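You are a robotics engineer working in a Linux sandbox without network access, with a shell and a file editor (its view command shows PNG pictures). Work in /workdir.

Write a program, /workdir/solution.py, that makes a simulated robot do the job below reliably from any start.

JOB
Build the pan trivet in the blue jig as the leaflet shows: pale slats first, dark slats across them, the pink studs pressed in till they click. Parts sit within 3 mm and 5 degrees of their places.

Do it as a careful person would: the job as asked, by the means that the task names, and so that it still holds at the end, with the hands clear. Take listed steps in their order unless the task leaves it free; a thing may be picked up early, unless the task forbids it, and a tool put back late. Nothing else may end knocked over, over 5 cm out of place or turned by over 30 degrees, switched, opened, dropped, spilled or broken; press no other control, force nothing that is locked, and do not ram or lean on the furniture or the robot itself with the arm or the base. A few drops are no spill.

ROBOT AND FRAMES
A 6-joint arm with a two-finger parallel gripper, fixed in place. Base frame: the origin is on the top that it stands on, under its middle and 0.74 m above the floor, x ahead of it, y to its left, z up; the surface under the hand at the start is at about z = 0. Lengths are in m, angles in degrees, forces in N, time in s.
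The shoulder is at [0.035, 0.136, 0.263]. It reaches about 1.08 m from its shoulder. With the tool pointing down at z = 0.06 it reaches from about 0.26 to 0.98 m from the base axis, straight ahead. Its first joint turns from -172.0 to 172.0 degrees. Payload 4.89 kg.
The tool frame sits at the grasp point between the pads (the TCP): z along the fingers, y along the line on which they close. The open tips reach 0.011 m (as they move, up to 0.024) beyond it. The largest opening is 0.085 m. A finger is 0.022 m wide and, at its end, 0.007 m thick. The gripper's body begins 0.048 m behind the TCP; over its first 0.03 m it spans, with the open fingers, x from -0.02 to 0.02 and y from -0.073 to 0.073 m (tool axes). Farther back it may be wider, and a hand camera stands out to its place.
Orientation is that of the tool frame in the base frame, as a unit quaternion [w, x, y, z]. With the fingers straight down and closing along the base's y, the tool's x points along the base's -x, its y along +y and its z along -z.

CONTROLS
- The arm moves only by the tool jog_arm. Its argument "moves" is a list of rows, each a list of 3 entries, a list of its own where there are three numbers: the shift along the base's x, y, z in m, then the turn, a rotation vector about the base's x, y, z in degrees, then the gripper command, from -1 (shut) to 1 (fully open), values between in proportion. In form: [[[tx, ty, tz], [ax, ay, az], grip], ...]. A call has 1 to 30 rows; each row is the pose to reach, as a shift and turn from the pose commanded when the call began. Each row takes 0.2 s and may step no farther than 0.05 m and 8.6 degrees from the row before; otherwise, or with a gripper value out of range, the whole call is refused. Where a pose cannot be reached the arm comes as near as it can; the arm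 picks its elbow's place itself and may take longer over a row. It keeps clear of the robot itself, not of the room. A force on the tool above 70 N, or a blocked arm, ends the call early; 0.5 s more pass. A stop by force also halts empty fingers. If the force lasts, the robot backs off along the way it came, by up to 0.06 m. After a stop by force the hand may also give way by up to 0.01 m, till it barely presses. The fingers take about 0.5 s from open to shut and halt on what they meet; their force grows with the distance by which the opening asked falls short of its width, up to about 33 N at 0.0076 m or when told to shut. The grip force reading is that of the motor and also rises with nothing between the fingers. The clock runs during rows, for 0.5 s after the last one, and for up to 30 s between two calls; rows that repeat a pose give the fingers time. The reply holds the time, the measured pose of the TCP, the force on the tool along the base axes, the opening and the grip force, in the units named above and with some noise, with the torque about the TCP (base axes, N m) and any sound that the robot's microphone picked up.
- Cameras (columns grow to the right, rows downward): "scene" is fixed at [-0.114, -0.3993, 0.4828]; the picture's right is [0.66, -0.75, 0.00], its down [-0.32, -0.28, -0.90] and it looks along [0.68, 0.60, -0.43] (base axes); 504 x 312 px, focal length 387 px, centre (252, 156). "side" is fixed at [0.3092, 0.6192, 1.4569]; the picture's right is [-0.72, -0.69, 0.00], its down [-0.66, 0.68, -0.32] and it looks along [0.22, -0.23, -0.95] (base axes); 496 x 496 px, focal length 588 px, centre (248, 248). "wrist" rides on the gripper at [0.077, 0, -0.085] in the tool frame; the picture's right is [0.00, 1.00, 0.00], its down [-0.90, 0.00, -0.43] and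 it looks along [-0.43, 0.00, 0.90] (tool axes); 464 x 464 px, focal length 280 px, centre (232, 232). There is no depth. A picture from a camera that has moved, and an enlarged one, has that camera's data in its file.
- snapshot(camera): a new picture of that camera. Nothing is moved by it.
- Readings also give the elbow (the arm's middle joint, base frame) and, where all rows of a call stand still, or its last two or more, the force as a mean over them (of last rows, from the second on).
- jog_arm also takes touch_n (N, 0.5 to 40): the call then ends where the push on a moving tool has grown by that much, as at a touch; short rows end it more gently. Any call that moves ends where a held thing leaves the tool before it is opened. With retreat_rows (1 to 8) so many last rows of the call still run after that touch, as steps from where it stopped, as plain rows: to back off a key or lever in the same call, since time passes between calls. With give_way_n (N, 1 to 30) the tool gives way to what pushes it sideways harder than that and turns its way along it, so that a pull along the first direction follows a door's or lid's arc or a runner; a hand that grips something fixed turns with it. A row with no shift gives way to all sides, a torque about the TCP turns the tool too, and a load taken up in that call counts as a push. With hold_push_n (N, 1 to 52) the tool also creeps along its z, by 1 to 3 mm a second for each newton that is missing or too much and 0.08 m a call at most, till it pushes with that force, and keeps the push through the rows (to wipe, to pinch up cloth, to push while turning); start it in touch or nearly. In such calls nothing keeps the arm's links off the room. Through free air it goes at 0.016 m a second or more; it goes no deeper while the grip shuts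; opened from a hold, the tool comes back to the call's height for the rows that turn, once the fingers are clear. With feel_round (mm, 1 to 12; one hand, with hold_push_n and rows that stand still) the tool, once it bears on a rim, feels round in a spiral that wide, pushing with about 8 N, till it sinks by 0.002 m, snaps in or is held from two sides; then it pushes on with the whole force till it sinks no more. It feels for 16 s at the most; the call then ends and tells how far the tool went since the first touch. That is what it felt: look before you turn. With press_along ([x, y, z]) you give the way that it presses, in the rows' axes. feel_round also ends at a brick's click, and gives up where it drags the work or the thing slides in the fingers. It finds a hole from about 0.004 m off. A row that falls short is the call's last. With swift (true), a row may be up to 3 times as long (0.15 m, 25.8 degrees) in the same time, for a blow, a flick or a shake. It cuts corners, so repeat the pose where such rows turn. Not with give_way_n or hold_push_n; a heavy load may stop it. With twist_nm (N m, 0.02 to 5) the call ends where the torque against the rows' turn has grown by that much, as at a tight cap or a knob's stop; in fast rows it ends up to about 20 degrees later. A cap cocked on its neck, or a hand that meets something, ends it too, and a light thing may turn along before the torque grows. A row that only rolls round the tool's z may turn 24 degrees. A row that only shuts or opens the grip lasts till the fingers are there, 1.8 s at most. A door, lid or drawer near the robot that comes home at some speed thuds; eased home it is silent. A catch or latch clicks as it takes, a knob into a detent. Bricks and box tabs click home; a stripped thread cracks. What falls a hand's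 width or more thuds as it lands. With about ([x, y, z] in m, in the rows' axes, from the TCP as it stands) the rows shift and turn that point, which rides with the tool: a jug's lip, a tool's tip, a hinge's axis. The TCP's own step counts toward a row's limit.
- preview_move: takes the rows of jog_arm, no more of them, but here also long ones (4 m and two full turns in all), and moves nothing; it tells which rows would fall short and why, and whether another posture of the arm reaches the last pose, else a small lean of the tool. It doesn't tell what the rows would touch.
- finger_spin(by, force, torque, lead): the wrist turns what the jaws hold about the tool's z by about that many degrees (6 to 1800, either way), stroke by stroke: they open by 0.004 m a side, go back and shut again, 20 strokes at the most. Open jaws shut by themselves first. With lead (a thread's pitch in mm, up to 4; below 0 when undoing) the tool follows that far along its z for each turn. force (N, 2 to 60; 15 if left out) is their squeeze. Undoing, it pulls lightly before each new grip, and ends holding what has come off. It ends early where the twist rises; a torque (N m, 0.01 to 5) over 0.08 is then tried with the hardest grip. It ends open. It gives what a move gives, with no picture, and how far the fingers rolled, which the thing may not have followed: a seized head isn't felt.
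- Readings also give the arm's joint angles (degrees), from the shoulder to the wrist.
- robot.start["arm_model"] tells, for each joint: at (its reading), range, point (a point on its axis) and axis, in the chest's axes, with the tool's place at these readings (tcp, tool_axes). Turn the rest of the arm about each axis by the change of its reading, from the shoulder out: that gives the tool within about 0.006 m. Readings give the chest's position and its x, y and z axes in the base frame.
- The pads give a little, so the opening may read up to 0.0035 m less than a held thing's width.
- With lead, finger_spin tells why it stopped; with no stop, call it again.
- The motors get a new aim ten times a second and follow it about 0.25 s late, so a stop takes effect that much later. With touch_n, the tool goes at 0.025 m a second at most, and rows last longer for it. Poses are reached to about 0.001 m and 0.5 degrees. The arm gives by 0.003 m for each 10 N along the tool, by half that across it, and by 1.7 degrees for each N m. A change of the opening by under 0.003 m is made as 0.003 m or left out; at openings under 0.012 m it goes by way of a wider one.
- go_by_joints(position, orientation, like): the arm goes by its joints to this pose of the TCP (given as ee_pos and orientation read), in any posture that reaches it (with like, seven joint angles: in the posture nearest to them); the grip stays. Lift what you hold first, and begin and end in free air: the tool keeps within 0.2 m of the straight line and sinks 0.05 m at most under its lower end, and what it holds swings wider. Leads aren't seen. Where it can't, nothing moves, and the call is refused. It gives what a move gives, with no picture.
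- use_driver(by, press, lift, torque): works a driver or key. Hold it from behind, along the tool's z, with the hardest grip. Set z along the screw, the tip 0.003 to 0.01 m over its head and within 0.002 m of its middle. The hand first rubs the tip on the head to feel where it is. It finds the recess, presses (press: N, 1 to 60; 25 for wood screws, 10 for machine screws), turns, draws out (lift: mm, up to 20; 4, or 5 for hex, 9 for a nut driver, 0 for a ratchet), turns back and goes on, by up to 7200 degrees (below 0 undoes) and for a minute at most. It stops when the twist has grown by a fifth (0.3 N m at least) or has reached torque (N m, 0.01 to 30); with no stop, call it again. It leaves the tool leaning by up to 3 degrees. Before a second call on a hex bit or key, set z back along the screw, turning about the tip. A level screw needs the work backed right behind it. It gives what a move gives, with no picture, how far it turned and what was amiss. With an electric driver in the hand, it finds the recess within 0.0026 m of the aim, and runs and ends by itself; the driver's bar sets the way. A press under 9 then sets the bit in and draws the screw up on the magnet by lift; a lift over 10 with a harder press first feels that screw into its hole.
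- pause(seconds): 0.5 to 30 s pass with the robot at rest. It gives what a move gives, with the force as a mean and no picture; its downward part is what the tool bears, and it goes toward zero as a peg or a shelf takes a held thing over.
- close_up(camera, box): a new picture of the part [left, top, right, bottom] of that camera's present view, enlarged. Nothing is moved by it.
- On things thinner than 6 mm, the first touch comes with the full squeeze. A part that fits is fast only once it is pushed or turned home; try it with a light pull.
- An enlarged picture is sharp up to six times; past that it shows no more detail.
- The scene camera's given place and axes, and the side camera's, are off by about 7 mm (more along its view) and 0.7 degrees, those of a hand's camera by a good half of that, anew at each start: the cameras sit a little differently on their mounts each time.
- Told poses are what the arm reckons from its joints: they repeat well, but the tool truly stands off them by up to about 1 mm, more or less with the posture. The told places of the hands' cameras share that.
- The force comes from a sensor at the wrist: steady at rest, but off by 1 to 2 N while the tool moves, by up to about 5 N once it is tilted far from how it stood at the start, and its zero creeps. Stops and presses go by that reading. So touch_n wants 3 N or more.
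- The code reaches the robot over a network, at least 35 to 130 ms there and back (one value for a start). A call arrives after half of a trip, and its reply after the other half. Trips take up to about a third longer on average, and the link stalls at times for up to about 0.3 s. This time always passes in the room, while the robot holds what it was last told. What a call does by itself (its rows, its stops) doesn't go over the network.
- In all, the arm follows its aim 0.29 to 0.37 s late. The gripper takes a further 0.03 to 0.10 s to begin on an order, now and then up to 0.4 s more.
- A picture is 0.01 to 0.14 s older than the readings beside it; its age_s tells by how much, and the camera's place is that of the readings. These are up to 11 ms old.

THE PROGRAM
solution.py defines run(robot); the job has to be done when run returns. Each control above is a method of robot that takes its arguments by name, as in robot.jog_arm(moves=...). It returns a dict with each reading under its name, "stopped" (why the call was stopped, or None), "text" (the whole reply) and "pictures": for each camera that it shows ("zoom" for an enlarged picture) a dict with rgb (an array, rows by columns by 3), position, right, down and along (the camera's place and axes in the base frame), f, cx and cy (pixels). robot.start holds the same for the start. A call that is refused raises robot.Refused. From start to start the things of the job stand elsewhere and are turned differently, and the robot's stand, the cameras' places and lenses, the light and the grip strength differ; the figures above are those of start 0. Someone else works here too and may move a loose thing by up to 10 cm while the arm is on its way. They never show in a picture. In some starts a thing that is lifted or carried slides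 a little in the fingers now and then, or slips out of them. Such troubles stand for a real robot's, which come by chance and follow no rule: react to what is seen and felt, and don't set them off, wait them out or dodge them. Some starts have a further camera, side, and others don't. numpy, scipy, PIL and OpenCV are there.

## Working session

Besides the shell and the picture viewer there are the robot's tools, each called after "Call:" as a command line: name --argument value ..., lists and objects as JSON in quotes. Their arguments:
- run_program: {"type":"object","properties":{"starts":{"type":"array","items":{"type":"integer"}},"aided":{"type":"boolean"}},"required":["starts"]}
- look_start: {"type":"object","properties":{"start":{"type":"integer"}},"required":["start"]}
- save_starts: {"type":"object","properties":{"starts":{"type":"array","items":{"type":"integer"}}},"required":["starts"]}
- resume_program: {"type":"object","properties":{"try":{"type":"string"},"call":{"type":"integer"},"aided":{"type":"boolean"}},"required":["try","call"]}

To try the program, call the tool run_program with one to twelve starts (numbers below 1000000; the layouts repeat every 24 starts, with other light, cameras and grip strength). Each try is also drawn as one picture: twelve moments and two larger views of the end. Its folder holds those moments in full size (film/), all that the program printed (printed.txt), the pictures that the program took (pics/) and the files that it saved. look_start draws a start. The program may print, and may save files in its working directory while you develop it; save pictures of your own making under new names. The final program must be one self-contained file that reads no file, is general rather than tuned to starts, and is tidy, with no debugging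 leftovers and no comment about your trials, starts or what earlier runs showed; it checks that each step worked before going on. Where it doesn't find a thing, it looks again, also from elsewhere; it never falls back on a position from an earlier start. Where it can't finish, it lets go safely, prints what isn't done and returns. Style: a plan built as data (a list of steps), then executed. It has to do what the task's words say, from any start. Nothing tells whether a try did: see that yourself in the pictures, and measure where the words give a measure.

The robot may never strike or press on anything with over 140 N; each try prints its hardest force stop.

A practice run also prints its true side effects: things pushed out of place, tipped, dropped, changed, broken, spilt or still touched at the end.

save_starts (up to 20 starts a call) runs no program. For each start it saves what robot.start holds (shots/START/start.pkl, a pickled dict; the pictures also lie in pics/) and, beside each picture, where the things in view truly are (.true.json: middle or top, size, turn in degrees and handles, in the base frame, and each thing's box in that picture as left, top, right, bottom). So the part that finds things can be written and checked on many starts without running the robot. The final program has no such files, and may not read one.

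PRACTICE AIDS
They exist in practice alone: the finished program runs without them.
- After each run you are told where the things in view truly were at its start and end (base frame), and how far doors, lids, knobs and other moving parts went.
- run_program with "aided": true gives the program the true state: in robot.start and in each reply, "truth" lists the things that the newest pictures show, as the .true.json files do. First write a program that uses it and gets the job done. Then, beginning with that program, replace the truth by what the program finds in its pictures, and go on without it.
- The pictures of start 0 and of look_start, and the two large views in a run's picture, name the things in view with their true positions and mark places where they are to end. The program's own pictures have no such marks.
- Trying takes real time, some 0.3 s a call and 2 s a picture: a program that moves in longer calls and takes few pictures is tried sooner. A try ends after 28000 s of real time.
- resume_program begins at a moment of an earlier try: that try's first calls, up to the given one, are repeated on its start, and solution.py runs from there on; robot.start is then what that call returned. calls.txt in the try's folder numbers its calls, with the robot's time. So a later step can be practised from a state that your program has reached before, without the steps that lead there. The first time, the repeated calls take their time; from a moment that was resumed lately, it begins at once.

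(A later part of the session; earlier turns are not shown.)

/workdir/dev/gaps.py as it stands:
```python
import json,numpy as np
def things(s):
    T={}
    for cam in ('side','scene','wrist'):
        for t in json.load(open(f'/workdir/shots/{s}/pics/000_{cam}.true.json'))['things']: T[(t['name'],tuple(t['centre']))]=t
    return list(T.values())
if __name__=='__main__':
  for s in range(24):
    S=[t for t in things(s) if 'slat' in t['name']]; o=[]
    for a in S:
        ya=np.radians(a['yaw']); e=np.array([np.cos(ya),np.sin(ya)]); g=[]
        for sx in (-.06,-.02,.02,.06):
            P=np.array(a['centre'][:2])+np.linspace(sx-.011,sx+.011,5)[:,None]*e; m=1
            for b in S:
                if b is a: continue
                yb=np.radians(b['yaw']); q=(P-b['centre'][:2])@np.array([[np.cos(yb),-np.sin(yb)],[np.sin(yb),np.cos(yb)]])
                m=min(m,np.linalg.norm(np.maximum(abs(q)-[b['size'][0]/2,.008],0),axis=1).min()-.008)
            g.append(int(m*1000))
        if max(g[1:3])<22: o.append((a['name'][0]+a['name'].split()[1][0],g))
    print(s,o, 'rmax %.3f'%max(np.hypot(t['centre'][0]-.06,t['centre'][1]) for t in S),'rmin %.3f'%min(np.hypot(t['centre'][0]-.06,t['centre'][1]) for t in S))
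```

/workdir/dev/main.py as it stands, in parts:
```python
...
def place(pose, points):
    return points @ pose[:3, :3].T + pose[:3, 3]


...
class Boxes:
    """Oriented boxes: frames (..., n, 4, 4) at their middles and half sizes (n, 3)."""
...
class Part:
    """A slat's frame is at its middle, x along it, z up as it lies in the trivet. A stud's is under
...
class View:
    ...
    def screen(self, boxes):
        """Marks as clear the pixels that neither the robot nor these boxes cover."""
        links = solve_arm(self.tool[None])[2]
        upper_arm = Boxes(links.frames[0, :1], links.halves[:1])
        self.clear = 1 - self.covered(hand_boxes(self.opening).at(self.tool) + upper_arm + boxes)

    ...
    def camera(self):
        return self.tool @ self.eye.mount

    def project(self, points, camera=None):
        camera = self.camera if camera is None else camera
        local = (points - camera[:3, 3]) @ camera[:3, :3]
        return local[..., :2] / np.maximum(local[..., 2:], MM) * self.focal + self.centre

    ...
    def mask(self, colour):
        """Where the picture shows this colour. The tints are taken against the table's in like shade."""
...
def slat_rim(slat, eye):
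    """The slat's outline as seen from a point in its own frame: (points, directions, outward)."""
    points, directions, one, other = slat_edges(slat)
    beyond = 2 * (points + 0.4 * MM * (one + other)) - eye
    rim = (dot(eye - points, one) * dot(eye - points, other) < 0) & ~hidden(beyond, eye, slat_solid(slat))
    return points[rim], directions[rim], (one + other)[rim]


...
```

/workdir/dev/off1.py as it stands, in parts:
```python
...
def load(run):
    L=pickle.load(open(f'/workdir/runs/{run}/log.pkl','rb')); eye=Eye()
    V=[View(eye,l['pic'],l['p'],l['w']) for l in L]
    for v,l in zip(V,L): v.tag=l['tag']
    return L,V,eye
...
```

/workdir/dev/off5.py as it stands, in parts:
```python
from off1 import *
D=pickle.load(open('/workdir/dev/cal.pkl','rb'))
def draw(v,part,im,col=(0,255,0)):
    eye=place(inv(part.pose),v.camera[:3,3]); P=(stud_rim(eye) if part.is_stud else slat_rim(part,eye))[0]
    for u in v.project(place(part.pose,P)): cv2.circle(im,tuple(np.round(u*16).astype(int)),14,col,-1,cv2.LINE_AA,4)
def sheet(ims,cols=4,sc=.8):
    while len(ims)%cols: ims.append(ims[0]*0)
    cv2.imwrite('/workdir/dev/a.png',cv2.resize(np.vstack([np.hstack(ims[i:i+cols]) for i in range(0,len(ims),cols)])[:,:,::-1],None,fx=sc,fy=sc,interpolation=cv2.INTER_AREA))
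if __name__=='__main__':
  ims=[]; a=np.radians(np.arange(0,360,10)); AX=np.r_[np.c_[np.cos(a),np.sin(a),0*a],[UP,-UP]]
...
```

```bash
cd /workdir; cat > dev/show.py <<'E'
import sys; sys.path.insert(0,'/workdir/dev')
from off1 import *
from off5 import draw,sheet
def load2(run):
    L,V,eye=load(run); S=pickle.load(open(f'/workdir/runs/{run}/state.pkl','rb')); eye.mount,eye.tint=S['mount'],S['tint']
    for i,v in enumerate(V): v.screen(Boxes(*S['tall'])); v.idx=i
    return L,V,eye,S
def pic(L,V,i,last=True):
    im=L[i]['pic']['rgb'].copy(); F=L[i]['fits']
    if L[i]['tag'].startswith('picture<exam'): F=F[-1:]
    for c,s,P0,P,q,w in F:
        if len(F)<3: draw(V[i],Part(c,s,P0),im,(0,0,255))
        draw(V[i],Part(c,s,P),im)
    cv2.putText(im,f"{i} {L[i]['tag'][8:]} "+(' %.2f'%F[-1][4] if F else ''),(5,20),0,0.55,(255,255,0),1,cv2.LINE_AA); return im
if __name__=='__main__':
    ims=[]
    for a in sys.argv[3:]:
        run,idx=a.split(':'); L,V,eye,S=load2(run)
        ims+=[pic(L,V,int(i)) for i in idx.split(',')]
    sheet(ims,int(sys.argv[1]),float(sys.argv[2]))
E
grep -h "look_in_hand<set" runs/015_start{22,2,5}/trace.txt | cut -c1-150; tail -4 runs/015_start1/calls.txt; head -c 1500 runs/015_start1/calls.txt | tail -c 300
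```

```text
    track 39 look_in_hand<set_stud<fit_stud pink 0 d [-0.7 -0.1  0.4  0.1 -2.  -0. ] q0.47 at [ 1.8 59.3 48.5]
    track 47 look_in_hand<set_stud<fit_stud pink 0 d [ 0.  0.  0.  0. -0.  0.] q0.00 at [ 0.3 59.7 48. ]
    track 55 look_in_hand<set_stud<fit_stud pink 0 d [ 0.  0.  0. -0.  0. -0.] q0.00 at [ 0.8 61.4 48.1]
    track 63 look_in_hand<set_stud<fit_stud pink 0 d [ 0.  0.  0.  0.  0. -0.] q0.00 at [ 0.9 60.  47.5]
    track 71 look_in_hand<set_stud<fit_stud pink 0 d [-0.  0.  0.  0. -0.  0.] q0.00 at [ 0.8 59.6 48.3]
    track 40 look_in_hand<set_stud<fit_stud pink 0 d [-0.  0.  0. -0.  0.  0.] q0.00 at [-0.9 60.7 48.8]
    track 55 look_in_hand<set_stud<fit_stud pink 0 d [-0. -0.  0. -0.  0.  0.] q0.00 at [-0.1 60.3 48.8]
    track 63 look_in_hand<set_stud<fit_stud pink 0 d [ 0. -0.  0.  0. -0.  0.] q0.00 at [ 0.3 60.4 48. ]
    track 71 look_in_hand<set_stud<fit_stud pink 0 d [ 0.  0.  0.  0.  0. -0.] q0.00 at [-0.2 60.1 48.2]
    track 79 look_in_hand<set_stud<fit_stud pink 0 d [ 0.  0. -0.  0.  0. -0.] q0.00 at [-0.  59.8 48.4]
    track 87 look_in_hand<set_stud<fit_stud pink 0 d [-0.  0.  0. -0.  0.  0.] q0.00 at [ 0.1 59.9 48.1]
174 339.8 s jog_arm
175 340.0 s snapshot
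176 342.8 s jog_arm
177 343.8 s jog_arm
og_arm
67 134.1 s jog_arm
68 135.4 s jog_arm
69 137.2 s jog_arm
70 142.0 s jog_arm
71 142.1 s snapshot
72 143.6 s jog_arm
73 146.8 s jog_arm
74 148.2 s jog_arm
75 149.8 s jog_arm
76 151.2 s jog_arm
77 152.3 s jog_arm
78 156.8 s jog_arm
79 158.4 s jog_arm
80 162.5 s jog_arm
81 162.6 s snapshot
82 164
```

```bash
cd /workdir; python3 dev/show.py 4 0.75 015_start22:37,38,39,45,46,47 015_start2:38,39,40 015_start5:53,54,55
```

```text
(no output)
```

View /workdir/dev/a.png

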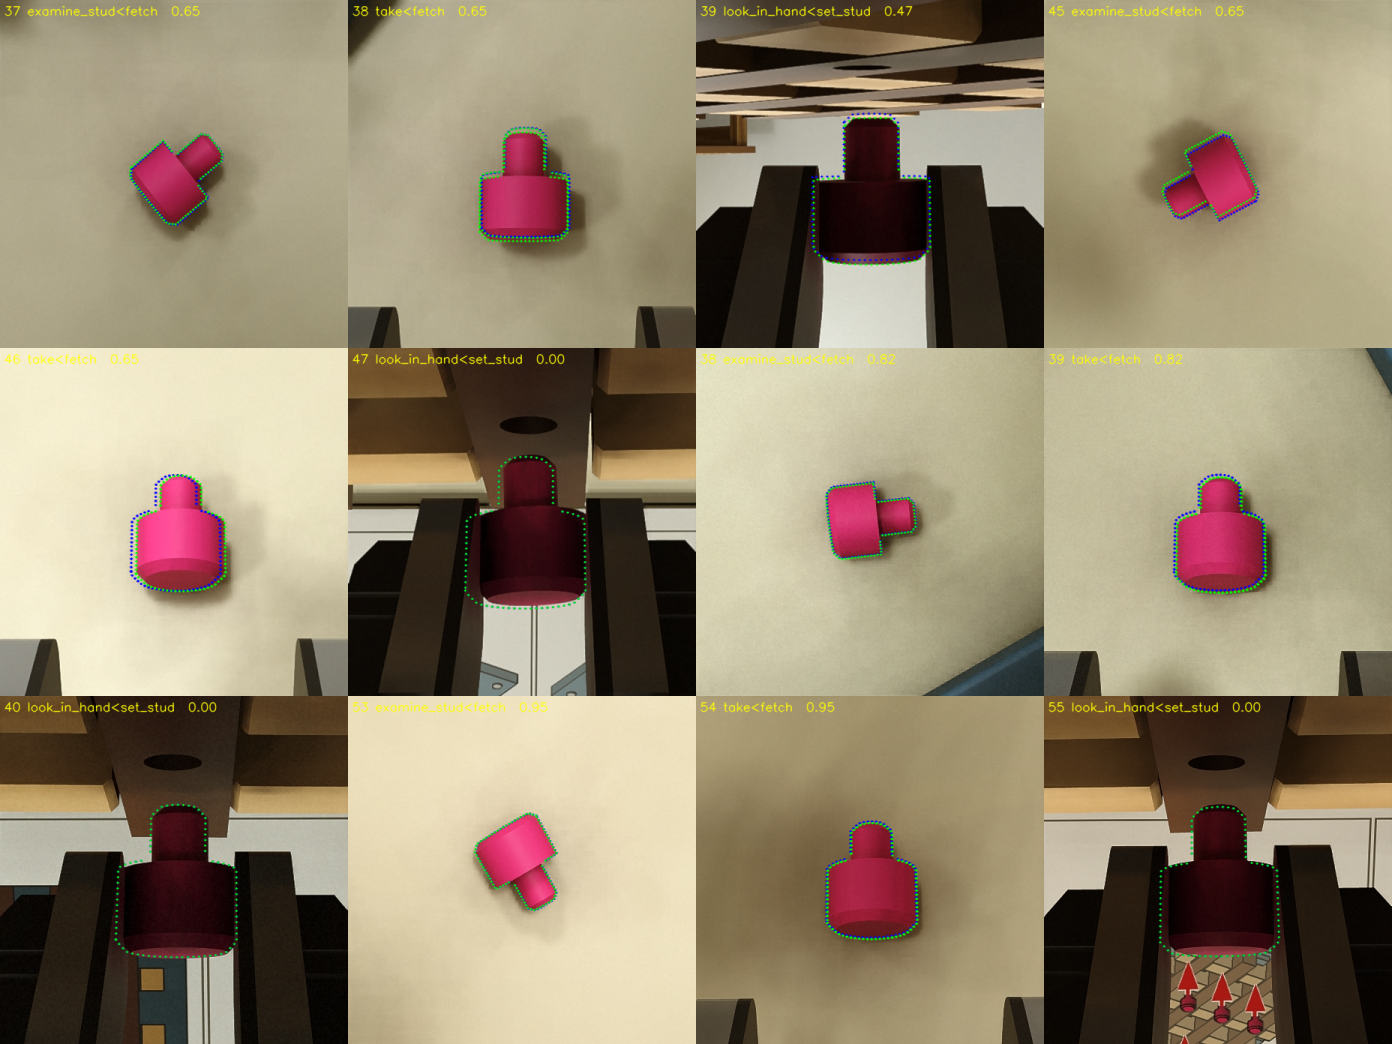

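```bash
cd /workdir; cat > dev/t.py <<'E'
from show import *
ims=[]
for run,i in (('015_start22',39),('015_start22',47),('015_start2',40),('015_start5',55)):
    L,V,eye,S=load2(run); v=V[i]; c,s,P0,P,q,w=L[i]['fits'][0]
    for n,p in (('head',(0,0,5)),('pin',(0,0,-4)),('side',(0,5,5)),('pad',(0,11,5)),('bg',(0,6,-7))):
        u=v.project(place(P0,np.array(p)*MM)).astype(int); print(n,v.image[u[1]-2:u[1]+3,u[0]-2:u[0]+3].mean((0,1)),v.chroma[u[1]-2:u[1]+3,u[0]-2:u[0]+3].mean((0,1))*100,end=' | ')
    print()
    red,yel=np.moveaxis(v.chroma-eye.tint,2,0)
    ims.append((255*(v.image/255)**.45).astype(np.uint8)); ims.append(np.dstack([np.clip(red*128,0,255),np.clip((red-yel)*128,0,255),v.clear*60]).astype(np.uint8)); ims.append(np.dstack([((red>.4)&(red-yel>.95))*255]*3).astype(np.uint8))
sheet(ims,6,.5)
E
cd dev; python3 t.py
```

```text
head [27.6  4.2  5.4] [101.6 -61.8] | pin [40.8  7.9 10.3] [104.5 -66.6] | side [16.9  1.7  2.4] [ 91.6 -60.3] | pad [34.3 26.5 17.7] [  4.1 -18.8] | bg [185.1 183.5 170.8] [ -5.3 -10.8] | 
head [45.4  8.4 13.3] [110.  -79.8] | pin [77.4 15.1 24.1] [120.6 -86.5] | side [6.2 0.7 1.4] [ 41.5 -60.4] | pad [45.6 33.9 21.8] [  8.4 -14.6] | bg [107.6  78.2  44.6] [18.1 15.3] | 
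head [41.5  7.7 12.6] [107.6 -81.2] | pin [65.8 12.5 20.3] [118.3 -85.9] | side [13.6  1.   2.2] [ 84.6 -66.5] | pad [39.5 29.9 18.7] [  6.3 -13.1] | bg [89.3 57.5 33.7] [25.7  3.7] | 
head [40.3  6.   9.6] [118.2 -77.4] | pin [56.5  9.3 14.1] [123.2 -78.2] | side [16.4  1.5  3.2] [ 91.9 -70.1] | pad [39.9 27.4 14.9] [14.4 -4. ] | bg [105.1  66.4  39. ] [29.3  8.3] | 
```

View /workdir/dev/a.png

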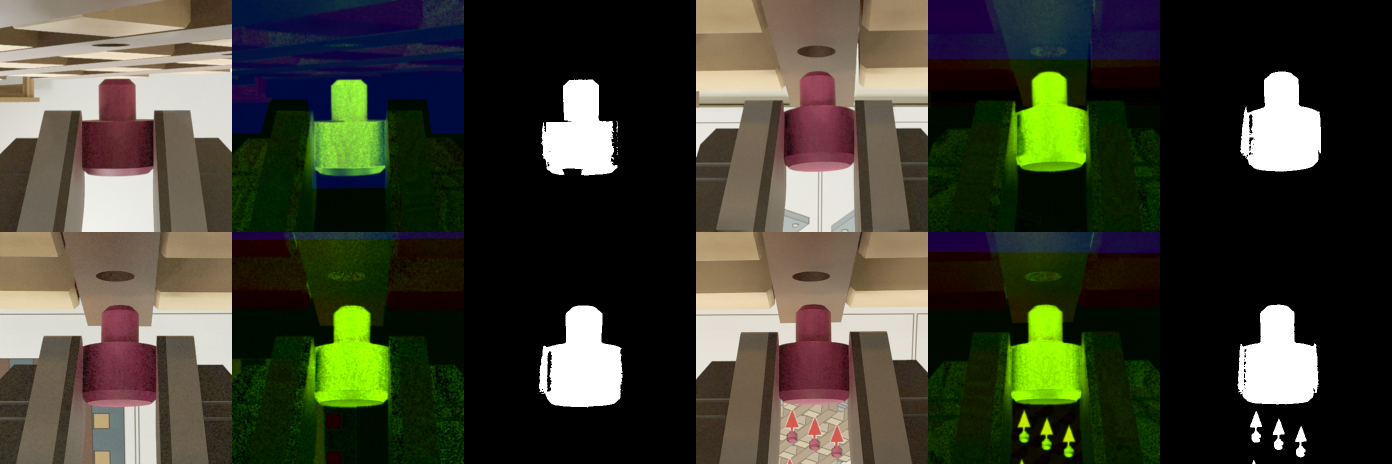

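```bash
cd /workdir; grep -h "look_in_hand<lay" runs/015_start{22,1,2,5}/trace.txt | cut -c38-150 | awk '{$1=$1};1' | cut -c1-70| paste - - ; grep -B22 -A3 "does not go into" runs/015_start5/trace.txt | cut -c1-160; tail -5 runs/015_start2/trace.txt | cut -c1-200
```

```text
n pale 210 d [ 0.1 0.5 1. 0.2 0.2 -0.1] q0.98 at [ 0.5 1.2 56.2]	n pale 210 d [-0.1 0.1 2.2 0.1 -0.2 -0.2] q0.98 at [-0.1 40.3 56.8]
n pale 210 d [-0.2 0.7 1. 0. 0.2 -0. ] q0.98 at [ 0.2 -38.9 55.7]	n pale 130 d [ 0.3 0.3 1.6 -0.2 -0.1 -0.3] q1.00 at [ 0.1 80.9 56.8]
n pale 130 d [ 0.4 0.7 2.2 0. -0.2 -0.2] q0.98 at [ 0.2 -80.3 56.4]	n dark 210 d [ 0.2 0.4 0.7 -0.1 0.3 -0.2] q0.89 at [-0.3 0.3 56.8]
n dark 210 d [ 0.2 -0.4 1.3 0.2 -0.1 0.1] q0.92 at [41.1 0.7 56.8]	n dark 210 d [ 0.2 1. -0.5 -0.4 0.9 -0.4] q0.79 at [-39.1 -0.6 54.9]
n dark 130 d [ 0.5 0.4 0.7 -0.2 1.1 -0.1] q0.83 at [80.7 -1.7 55.9]	n dark 130 d [ 0.3 0.4 1.1 -0.1 0.7 0.1] q0.82 at [-79.2 0.2 55.9]
n pale 210 d [ 0. -0.3 0.6 0.1 0.1 0.1] q0.98 at [ 0.3 -0.3 55.6]	n pale 210 d [ 0.1 0.4 0.5 0. 0.1 -0.4] q1.00 at [-0. 40.7 55.5]
n pale 210 d [ 0.1 0.5 0.6 -0.3 0.1 0.1] q1.00 at [ -0.4 -39.6 56. ]	n pale 130 d [-0.4 -0.3 -0.6 -0.1 2.6 0.3] q0.97 at [ 0.5 80.1 53.8]
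n pale 130 d [-0.1 -0.4 2.1 -0.7 0.2 -0.1] q1.00 at [ 0.8 -80.5 57.3]	n dark 210 d [-0.5 -0.1 0.6 0. -0.1 0. ] q0.89 at [ 0.3 -0.6 55.4]
n dark 210 d [-0.2 -0.5 0.8 0.2 -0.1 0.3] q0.92 at [40.9 -0.1 56.2]	n dark 210 d [ 0.1 -0.3 0.8 0.1 0.2 0.3] q0.90 at [-39.6 -0. 55.5]
n pale 210 d [-0.4 0.7 0.3 0.1 0.5 -0.1] q0.98 at [-0.3 0.6 55.2]	n pale 210 d [ 0.1 0.1 1.1 -0.2 0.1 0.1] q1.00 at [ 0.2 39.7 55.3]
n pale 210 d [-0.4 0.3 0.1 0.1 0.6 -0.1] q0.97 at [ 0.3 -39.4 54.2]	n pale 130 d [ 0.2 0. 1.3 -0.1 -0.2 0.2] q1.00 at [-0.2 79.5 55.5]
n pale 130 d [0.1 0.6 1. 0.2 0.1 0.4] q0.97 at [ 0.4 -79.8 55.3]	n dark 210 d [ 0.4 0.7 -0. -0.1 1. 0. ] q0.74 at [ 1.2 -0.8 55.8]
n dark 210 d [ 0.4 -0.3 1.3 0.1 0.5 0. ] q0.75 at [39.2 -1. 56.8]	n dark 210 d [-0.4 -0.1 -2.2 0. 1.1 -0.2] q0.78 at [-40.3 -0.3 52.4]
n dark 130 d [-0.1 0.6 0.4 -0.2 0.3 -0.1] q0.89 at [79.7 -0.7 55.1]	n dark 130 d [-0.8 1.1 0.2 -0.4 0.8 -0.3] q0.81 at [-81.5 -1.1 54.9]
n pale 210 d [ 0.1 -0.5 1.5 -0.2 -0.3 0. ] q1.00 at [ 0.7 0.2 56.7]	n pale 210 d [-0.1 0.1 1.1 0. -0. -0.1] q1.00 at [ 0.7 39.9 56.6]
n pale 210 d [ 0. 0.2 0.8 0. 0. -0. ] q1.00 at [ 1.1 -39. 55.8]	n pale 130 d [-0.1 0.3 0.7 0.2 0.6 -0.2] q1.00 at [ 1.1 80. 55.3]
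n pale 130 d [ 0. 0.1 1. 0. 0.1 -0. ] q1.00 at [ -1. -80.4 55.5]	n dark 210 d [ 0. -0.3 2.1 0.1 -0.9 0.1] q0.88 at [ 0.8 0.2 56.8]
n dark 210 d [ 0.1 -0.4 0.4 0.2 0.2 -0.1] q0.94 at [39.8 -0.2 56. ]	n dark 210 d [-0.3 -0.6 -0. 0.2 -0.3 0.1] q0.87 at [-39.5 -0.1 55. ]
n dark 130 d [-5.2 0.1 0.5 -0.1 0.1 -0.1] q0.86 at [79.4 -4.5 55.5]	n dark 130 d [-0.1 -0. 0.2 0. 0.4 -0. ] q0.84 at [79.7 0.2 51.8]
n dark 130 d [ 0. 0. 0.1 -0.1 -0.8 -0. ] q0.81 at [79.5 0.9 51.1]	n dark 130 d [ 0. -0. -0.2 0. 0.4 -0. ] q0.88 at [79.4 -1.9 49.7]
n dark 130 d [-0. -0. 0.4 -0.1 -0.8 -0. ] q0.86 at [78.2 0.4 52.1]	n dark 130 d [ 0. 0. -0.3 -0.1 0.3 0. ] q0.88 at [81.6 -0.2 51.3]
n dark 130 d [-0. -0. -0.1 0.2 0.5 -0.1] q0.84 at [79.2 3.3 51. ]	n dark 130 d [-0.3 0.1 0.2 -0. 0. 0.1] q0.89 at [80.1 -0.6 55.4]
n dark 130 d [-0.2 -0.2 1.3 0. -0.8 0.2] q0.87 at [-79.9 0.1 56.2]	
    t309 touch_top<lay_slat<run err [-0.2 -0.7  8.3] F [1.  0.2 1.1] w0.0 stopped in row 20: the force on the tool changed by as much as was ask 
STEP lay the short dark slat at (80, 0) t310 real232
    choose dark open 30 lean 0/0 camup -0.0 tip [-20.   0.   3.] t0.3
    choose dark open 30 lean 0/0 camup -0.0 tip [-20.   0.   3.] t0.3
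    track 32 take<fetch<lay_slat dark 130 d [ 5.   0.1  0.   0.1  0.  -0.2] q0.95 at [164.4 -32.9  10.9]
    choose dark open 30 lean 0/0 camup -0.0 tip [-20.   0.   3.] t0.2
    t318 take<fetch<lay_slat err [0.3 0.  0.2] F [0.5 0.2 0.1] w30.0  
    t319 grip<take<fetch err [0.  0.  0.2] F [0.7 0.1 0.7] w16.0  
    track 33 look_in_hand<lay_slat<run dark 130 d [-5.2  0.1  0.5 -0.1  0.1 -0.1] q0.86 at [79.4 -4.5 55.5]
    t326 lay_slat<run err [ 0.  -0.6 11.9] F [ 0.5  1.1 -0.6] w16.0 stopped in row 8: the force on the tool changed by as much as was aske 
    track 34 look_in_hand<lay_slat<run dark 130 d [-0.1 -0.   0.2  0.   0.4 -0. ] q0.84 at [79.7  0.2 51.8]
    t332 lay_slat<run err [-0.4  0.3 11.2] F [ 0.3 -0.2  1.2] w16.0 stopped in row 9: the force on the tool changed by as much as was aske 
    track 35 look_in_hand<lay_slat<run dark 130 d [ 0.   0.   0.1 -0.1 -0.8 -0. ] q0.81 at [79.5  0.9 51.1]
    t336 lay_slat<run err [-0.1 -0.9 13.7] F [0.5 0.2 1.1] w16.0 stopped in row 7: the force on the tool changed by as much as was aske 
    track 36 look_in_hand<lay_slat<run dark 130 d [ 0.  -0.  -0.2  0.   0.4 -0. ] q0.88 at [79.4 -1.9 49.7]
    t342 lay_slat<run err [ 0.9  0.3 13.2] F [0.3 0.1 0.9] w16.0 stopped in row 7: the force on the tool changed by as much as was aske 
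    track 37 look_in_hand<lay_slat<run dark 130 d [-0.  -0.   0.4 -0.1 -0.8 -0. ] q0.86 at [78.2  0.4 52.1]
    t347 lay_slat<run err [ 0.3  0.2 12.1] F [ 0.4  1.  -0.2] w16.0 stopped in row 7: the force on the tool changed by as much as was aske 
    track 38 look_in_hand<lay_slat<run dark 130 d [ 0.   0.  -0.3 -0.1  0.3  0. ] q0.88 at [81.6 -0.2 51.3]
    t352 lay_slat<run err [ 0.5  0.3 13.4] F [0.3 0.  0.8] w16.0 stopped in row 7: the force on the tool changed by as much as was aske 
    track 39 look_in_hand<lay_slat<run dark 130 d [-0.  -0.  -0.1  0.2  0.5 -0.1] q0.84 at [79.2  3.3 51. ]
    t357 lay_slat<run err [-0.5 -0.2 13.4] F [0.9 0.1 1.5] w16.0 stopped in row 8: the force on the tool changed by as much as was aske 
TROUBLE the slat does not go into its seat
    t365 put_down<recover<run err [ 0.1 -0.1  2.9] F [0.9 0.1 0.6] w16.0 stopped in row 10: the force on the tool changed by as much as was ask 
    t367 grip<let_go<put_down err [-0.1  0.  -0.1] F [1.1 0.2 0.3] w30.0  
    parts [40, 41, 42, 43, 44] da130(200,61,11)q0.9 da130(361,-100,11)q1.0 pi0(260,-102,7)q1.0 pi0(302,-72,7)q1.0 pi0(60,-121,7)q1.0 pi0(67,-195,7)q1.0 pi0(-393
    track 40 look_in_hand<set_stud<fit_stud pink 0 d [-0.  0.  0. -0.  0.  0.] q0.00 at [-0.9 60.7 48.8]
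TROUBLE the part in the hand does not look as it should
    t400 put_down<recover<run err [ 0.5 -0.5  0.8] F [ 1.5 -2.4  0.8] w14.8 stopped in row 11: the force on the tool changed by as much as was ask 
    t401 grip<let_go<put_down err [0. 0. 0.] F [ 1. -2.  0.] w30.4  
END t416 real312 mount [ 4.6 -3.2 -9.3  0.1  0.2 -0. ]
```

```bash
cd /workdir; python3 dev/show.py 3 1 015_start5:32,33,34,46 015_start1:31 015_start22:33
```

```text
(no output)
```

View /workdir/dev/a.png

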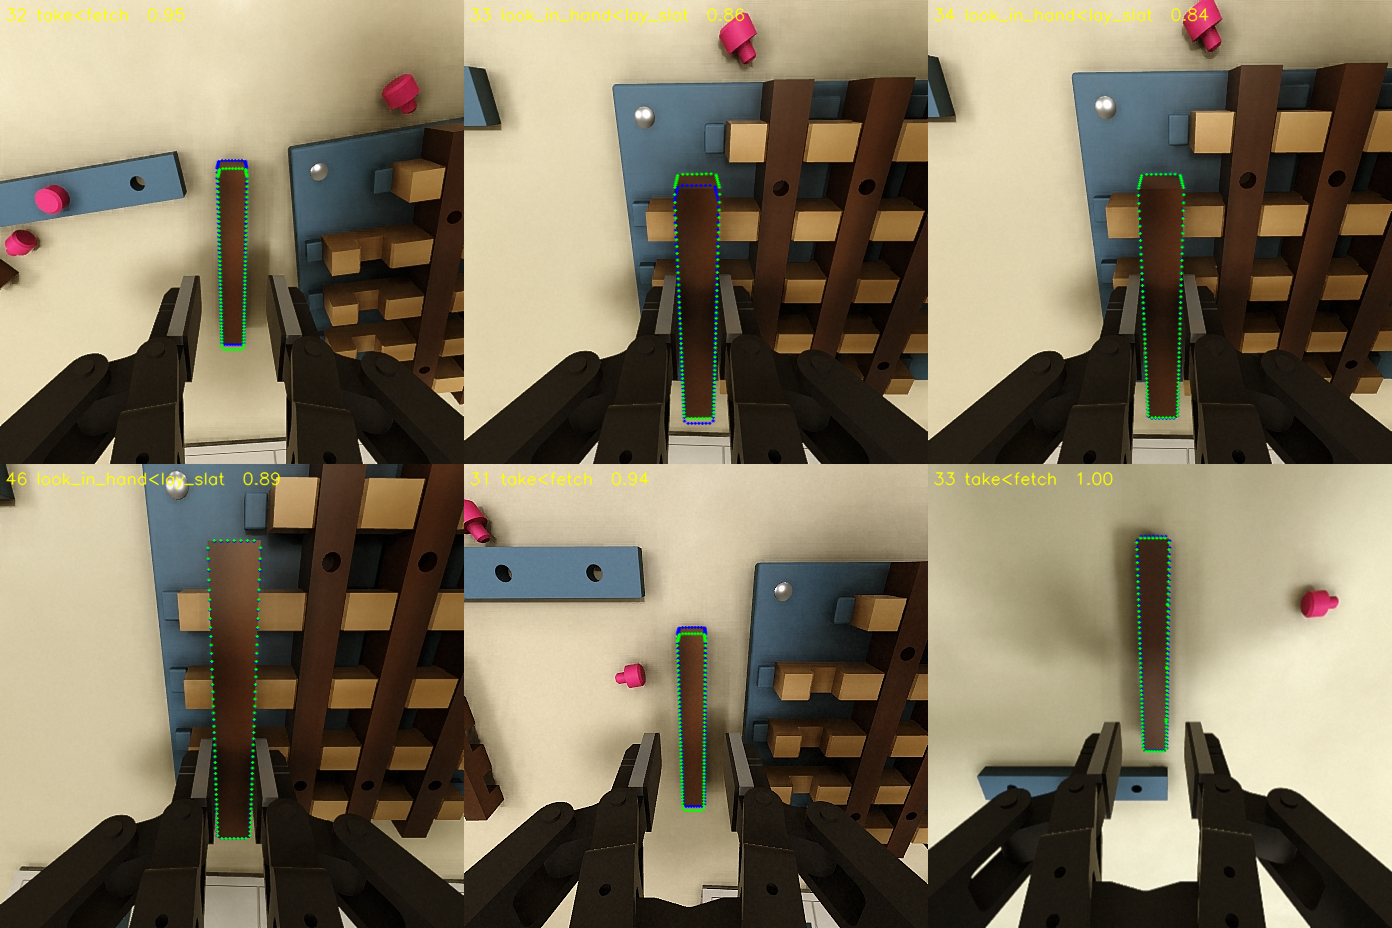

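```bash
cd /workdir; cat > dev/t.py <<'E'
from show import *
ims=[]
L,V,eye,S=load2('015_start5')
for i in (32,34,46):
    v=V[i]; c,s,P0,P,q,w=L[i]['fits'][0]
    im=(255*(L[i]['pic']['rgb']/255)**.6).astype(np.uint8); k=3
    x0,y0=170,70
    im=cv2.resize(im[y0:y0+360,x0:x0+130],None,fx=k,fy=k,interpolation=cv2.INTER_CUBIC)
    m=cv2.resize((np.dstack([v.mask('dark'),v.mask('pale'),v.clear*.5])*255).astype(np.uint8)[y0:y0+360,x0:x0+130],None,fx=k,fy=k,interpolation=cv2.INTER_NEAREST)
    e=place(inv(P),v.camera[:3,3])
    for u in v.project(place(P,slat_rim(Part(c,s,P),e)[0])): cv2.circle(im,tuple(np.round(((u-[x0,y0]+.5)*k-.5)*16).astype(int)),16,(0,255,0),-1,cv2.LINE_AA,4)
    ims+=[im,m]
sheet(ims,6,.75)
E
cd dev; python3 t.py
```

```text
(no output)
```

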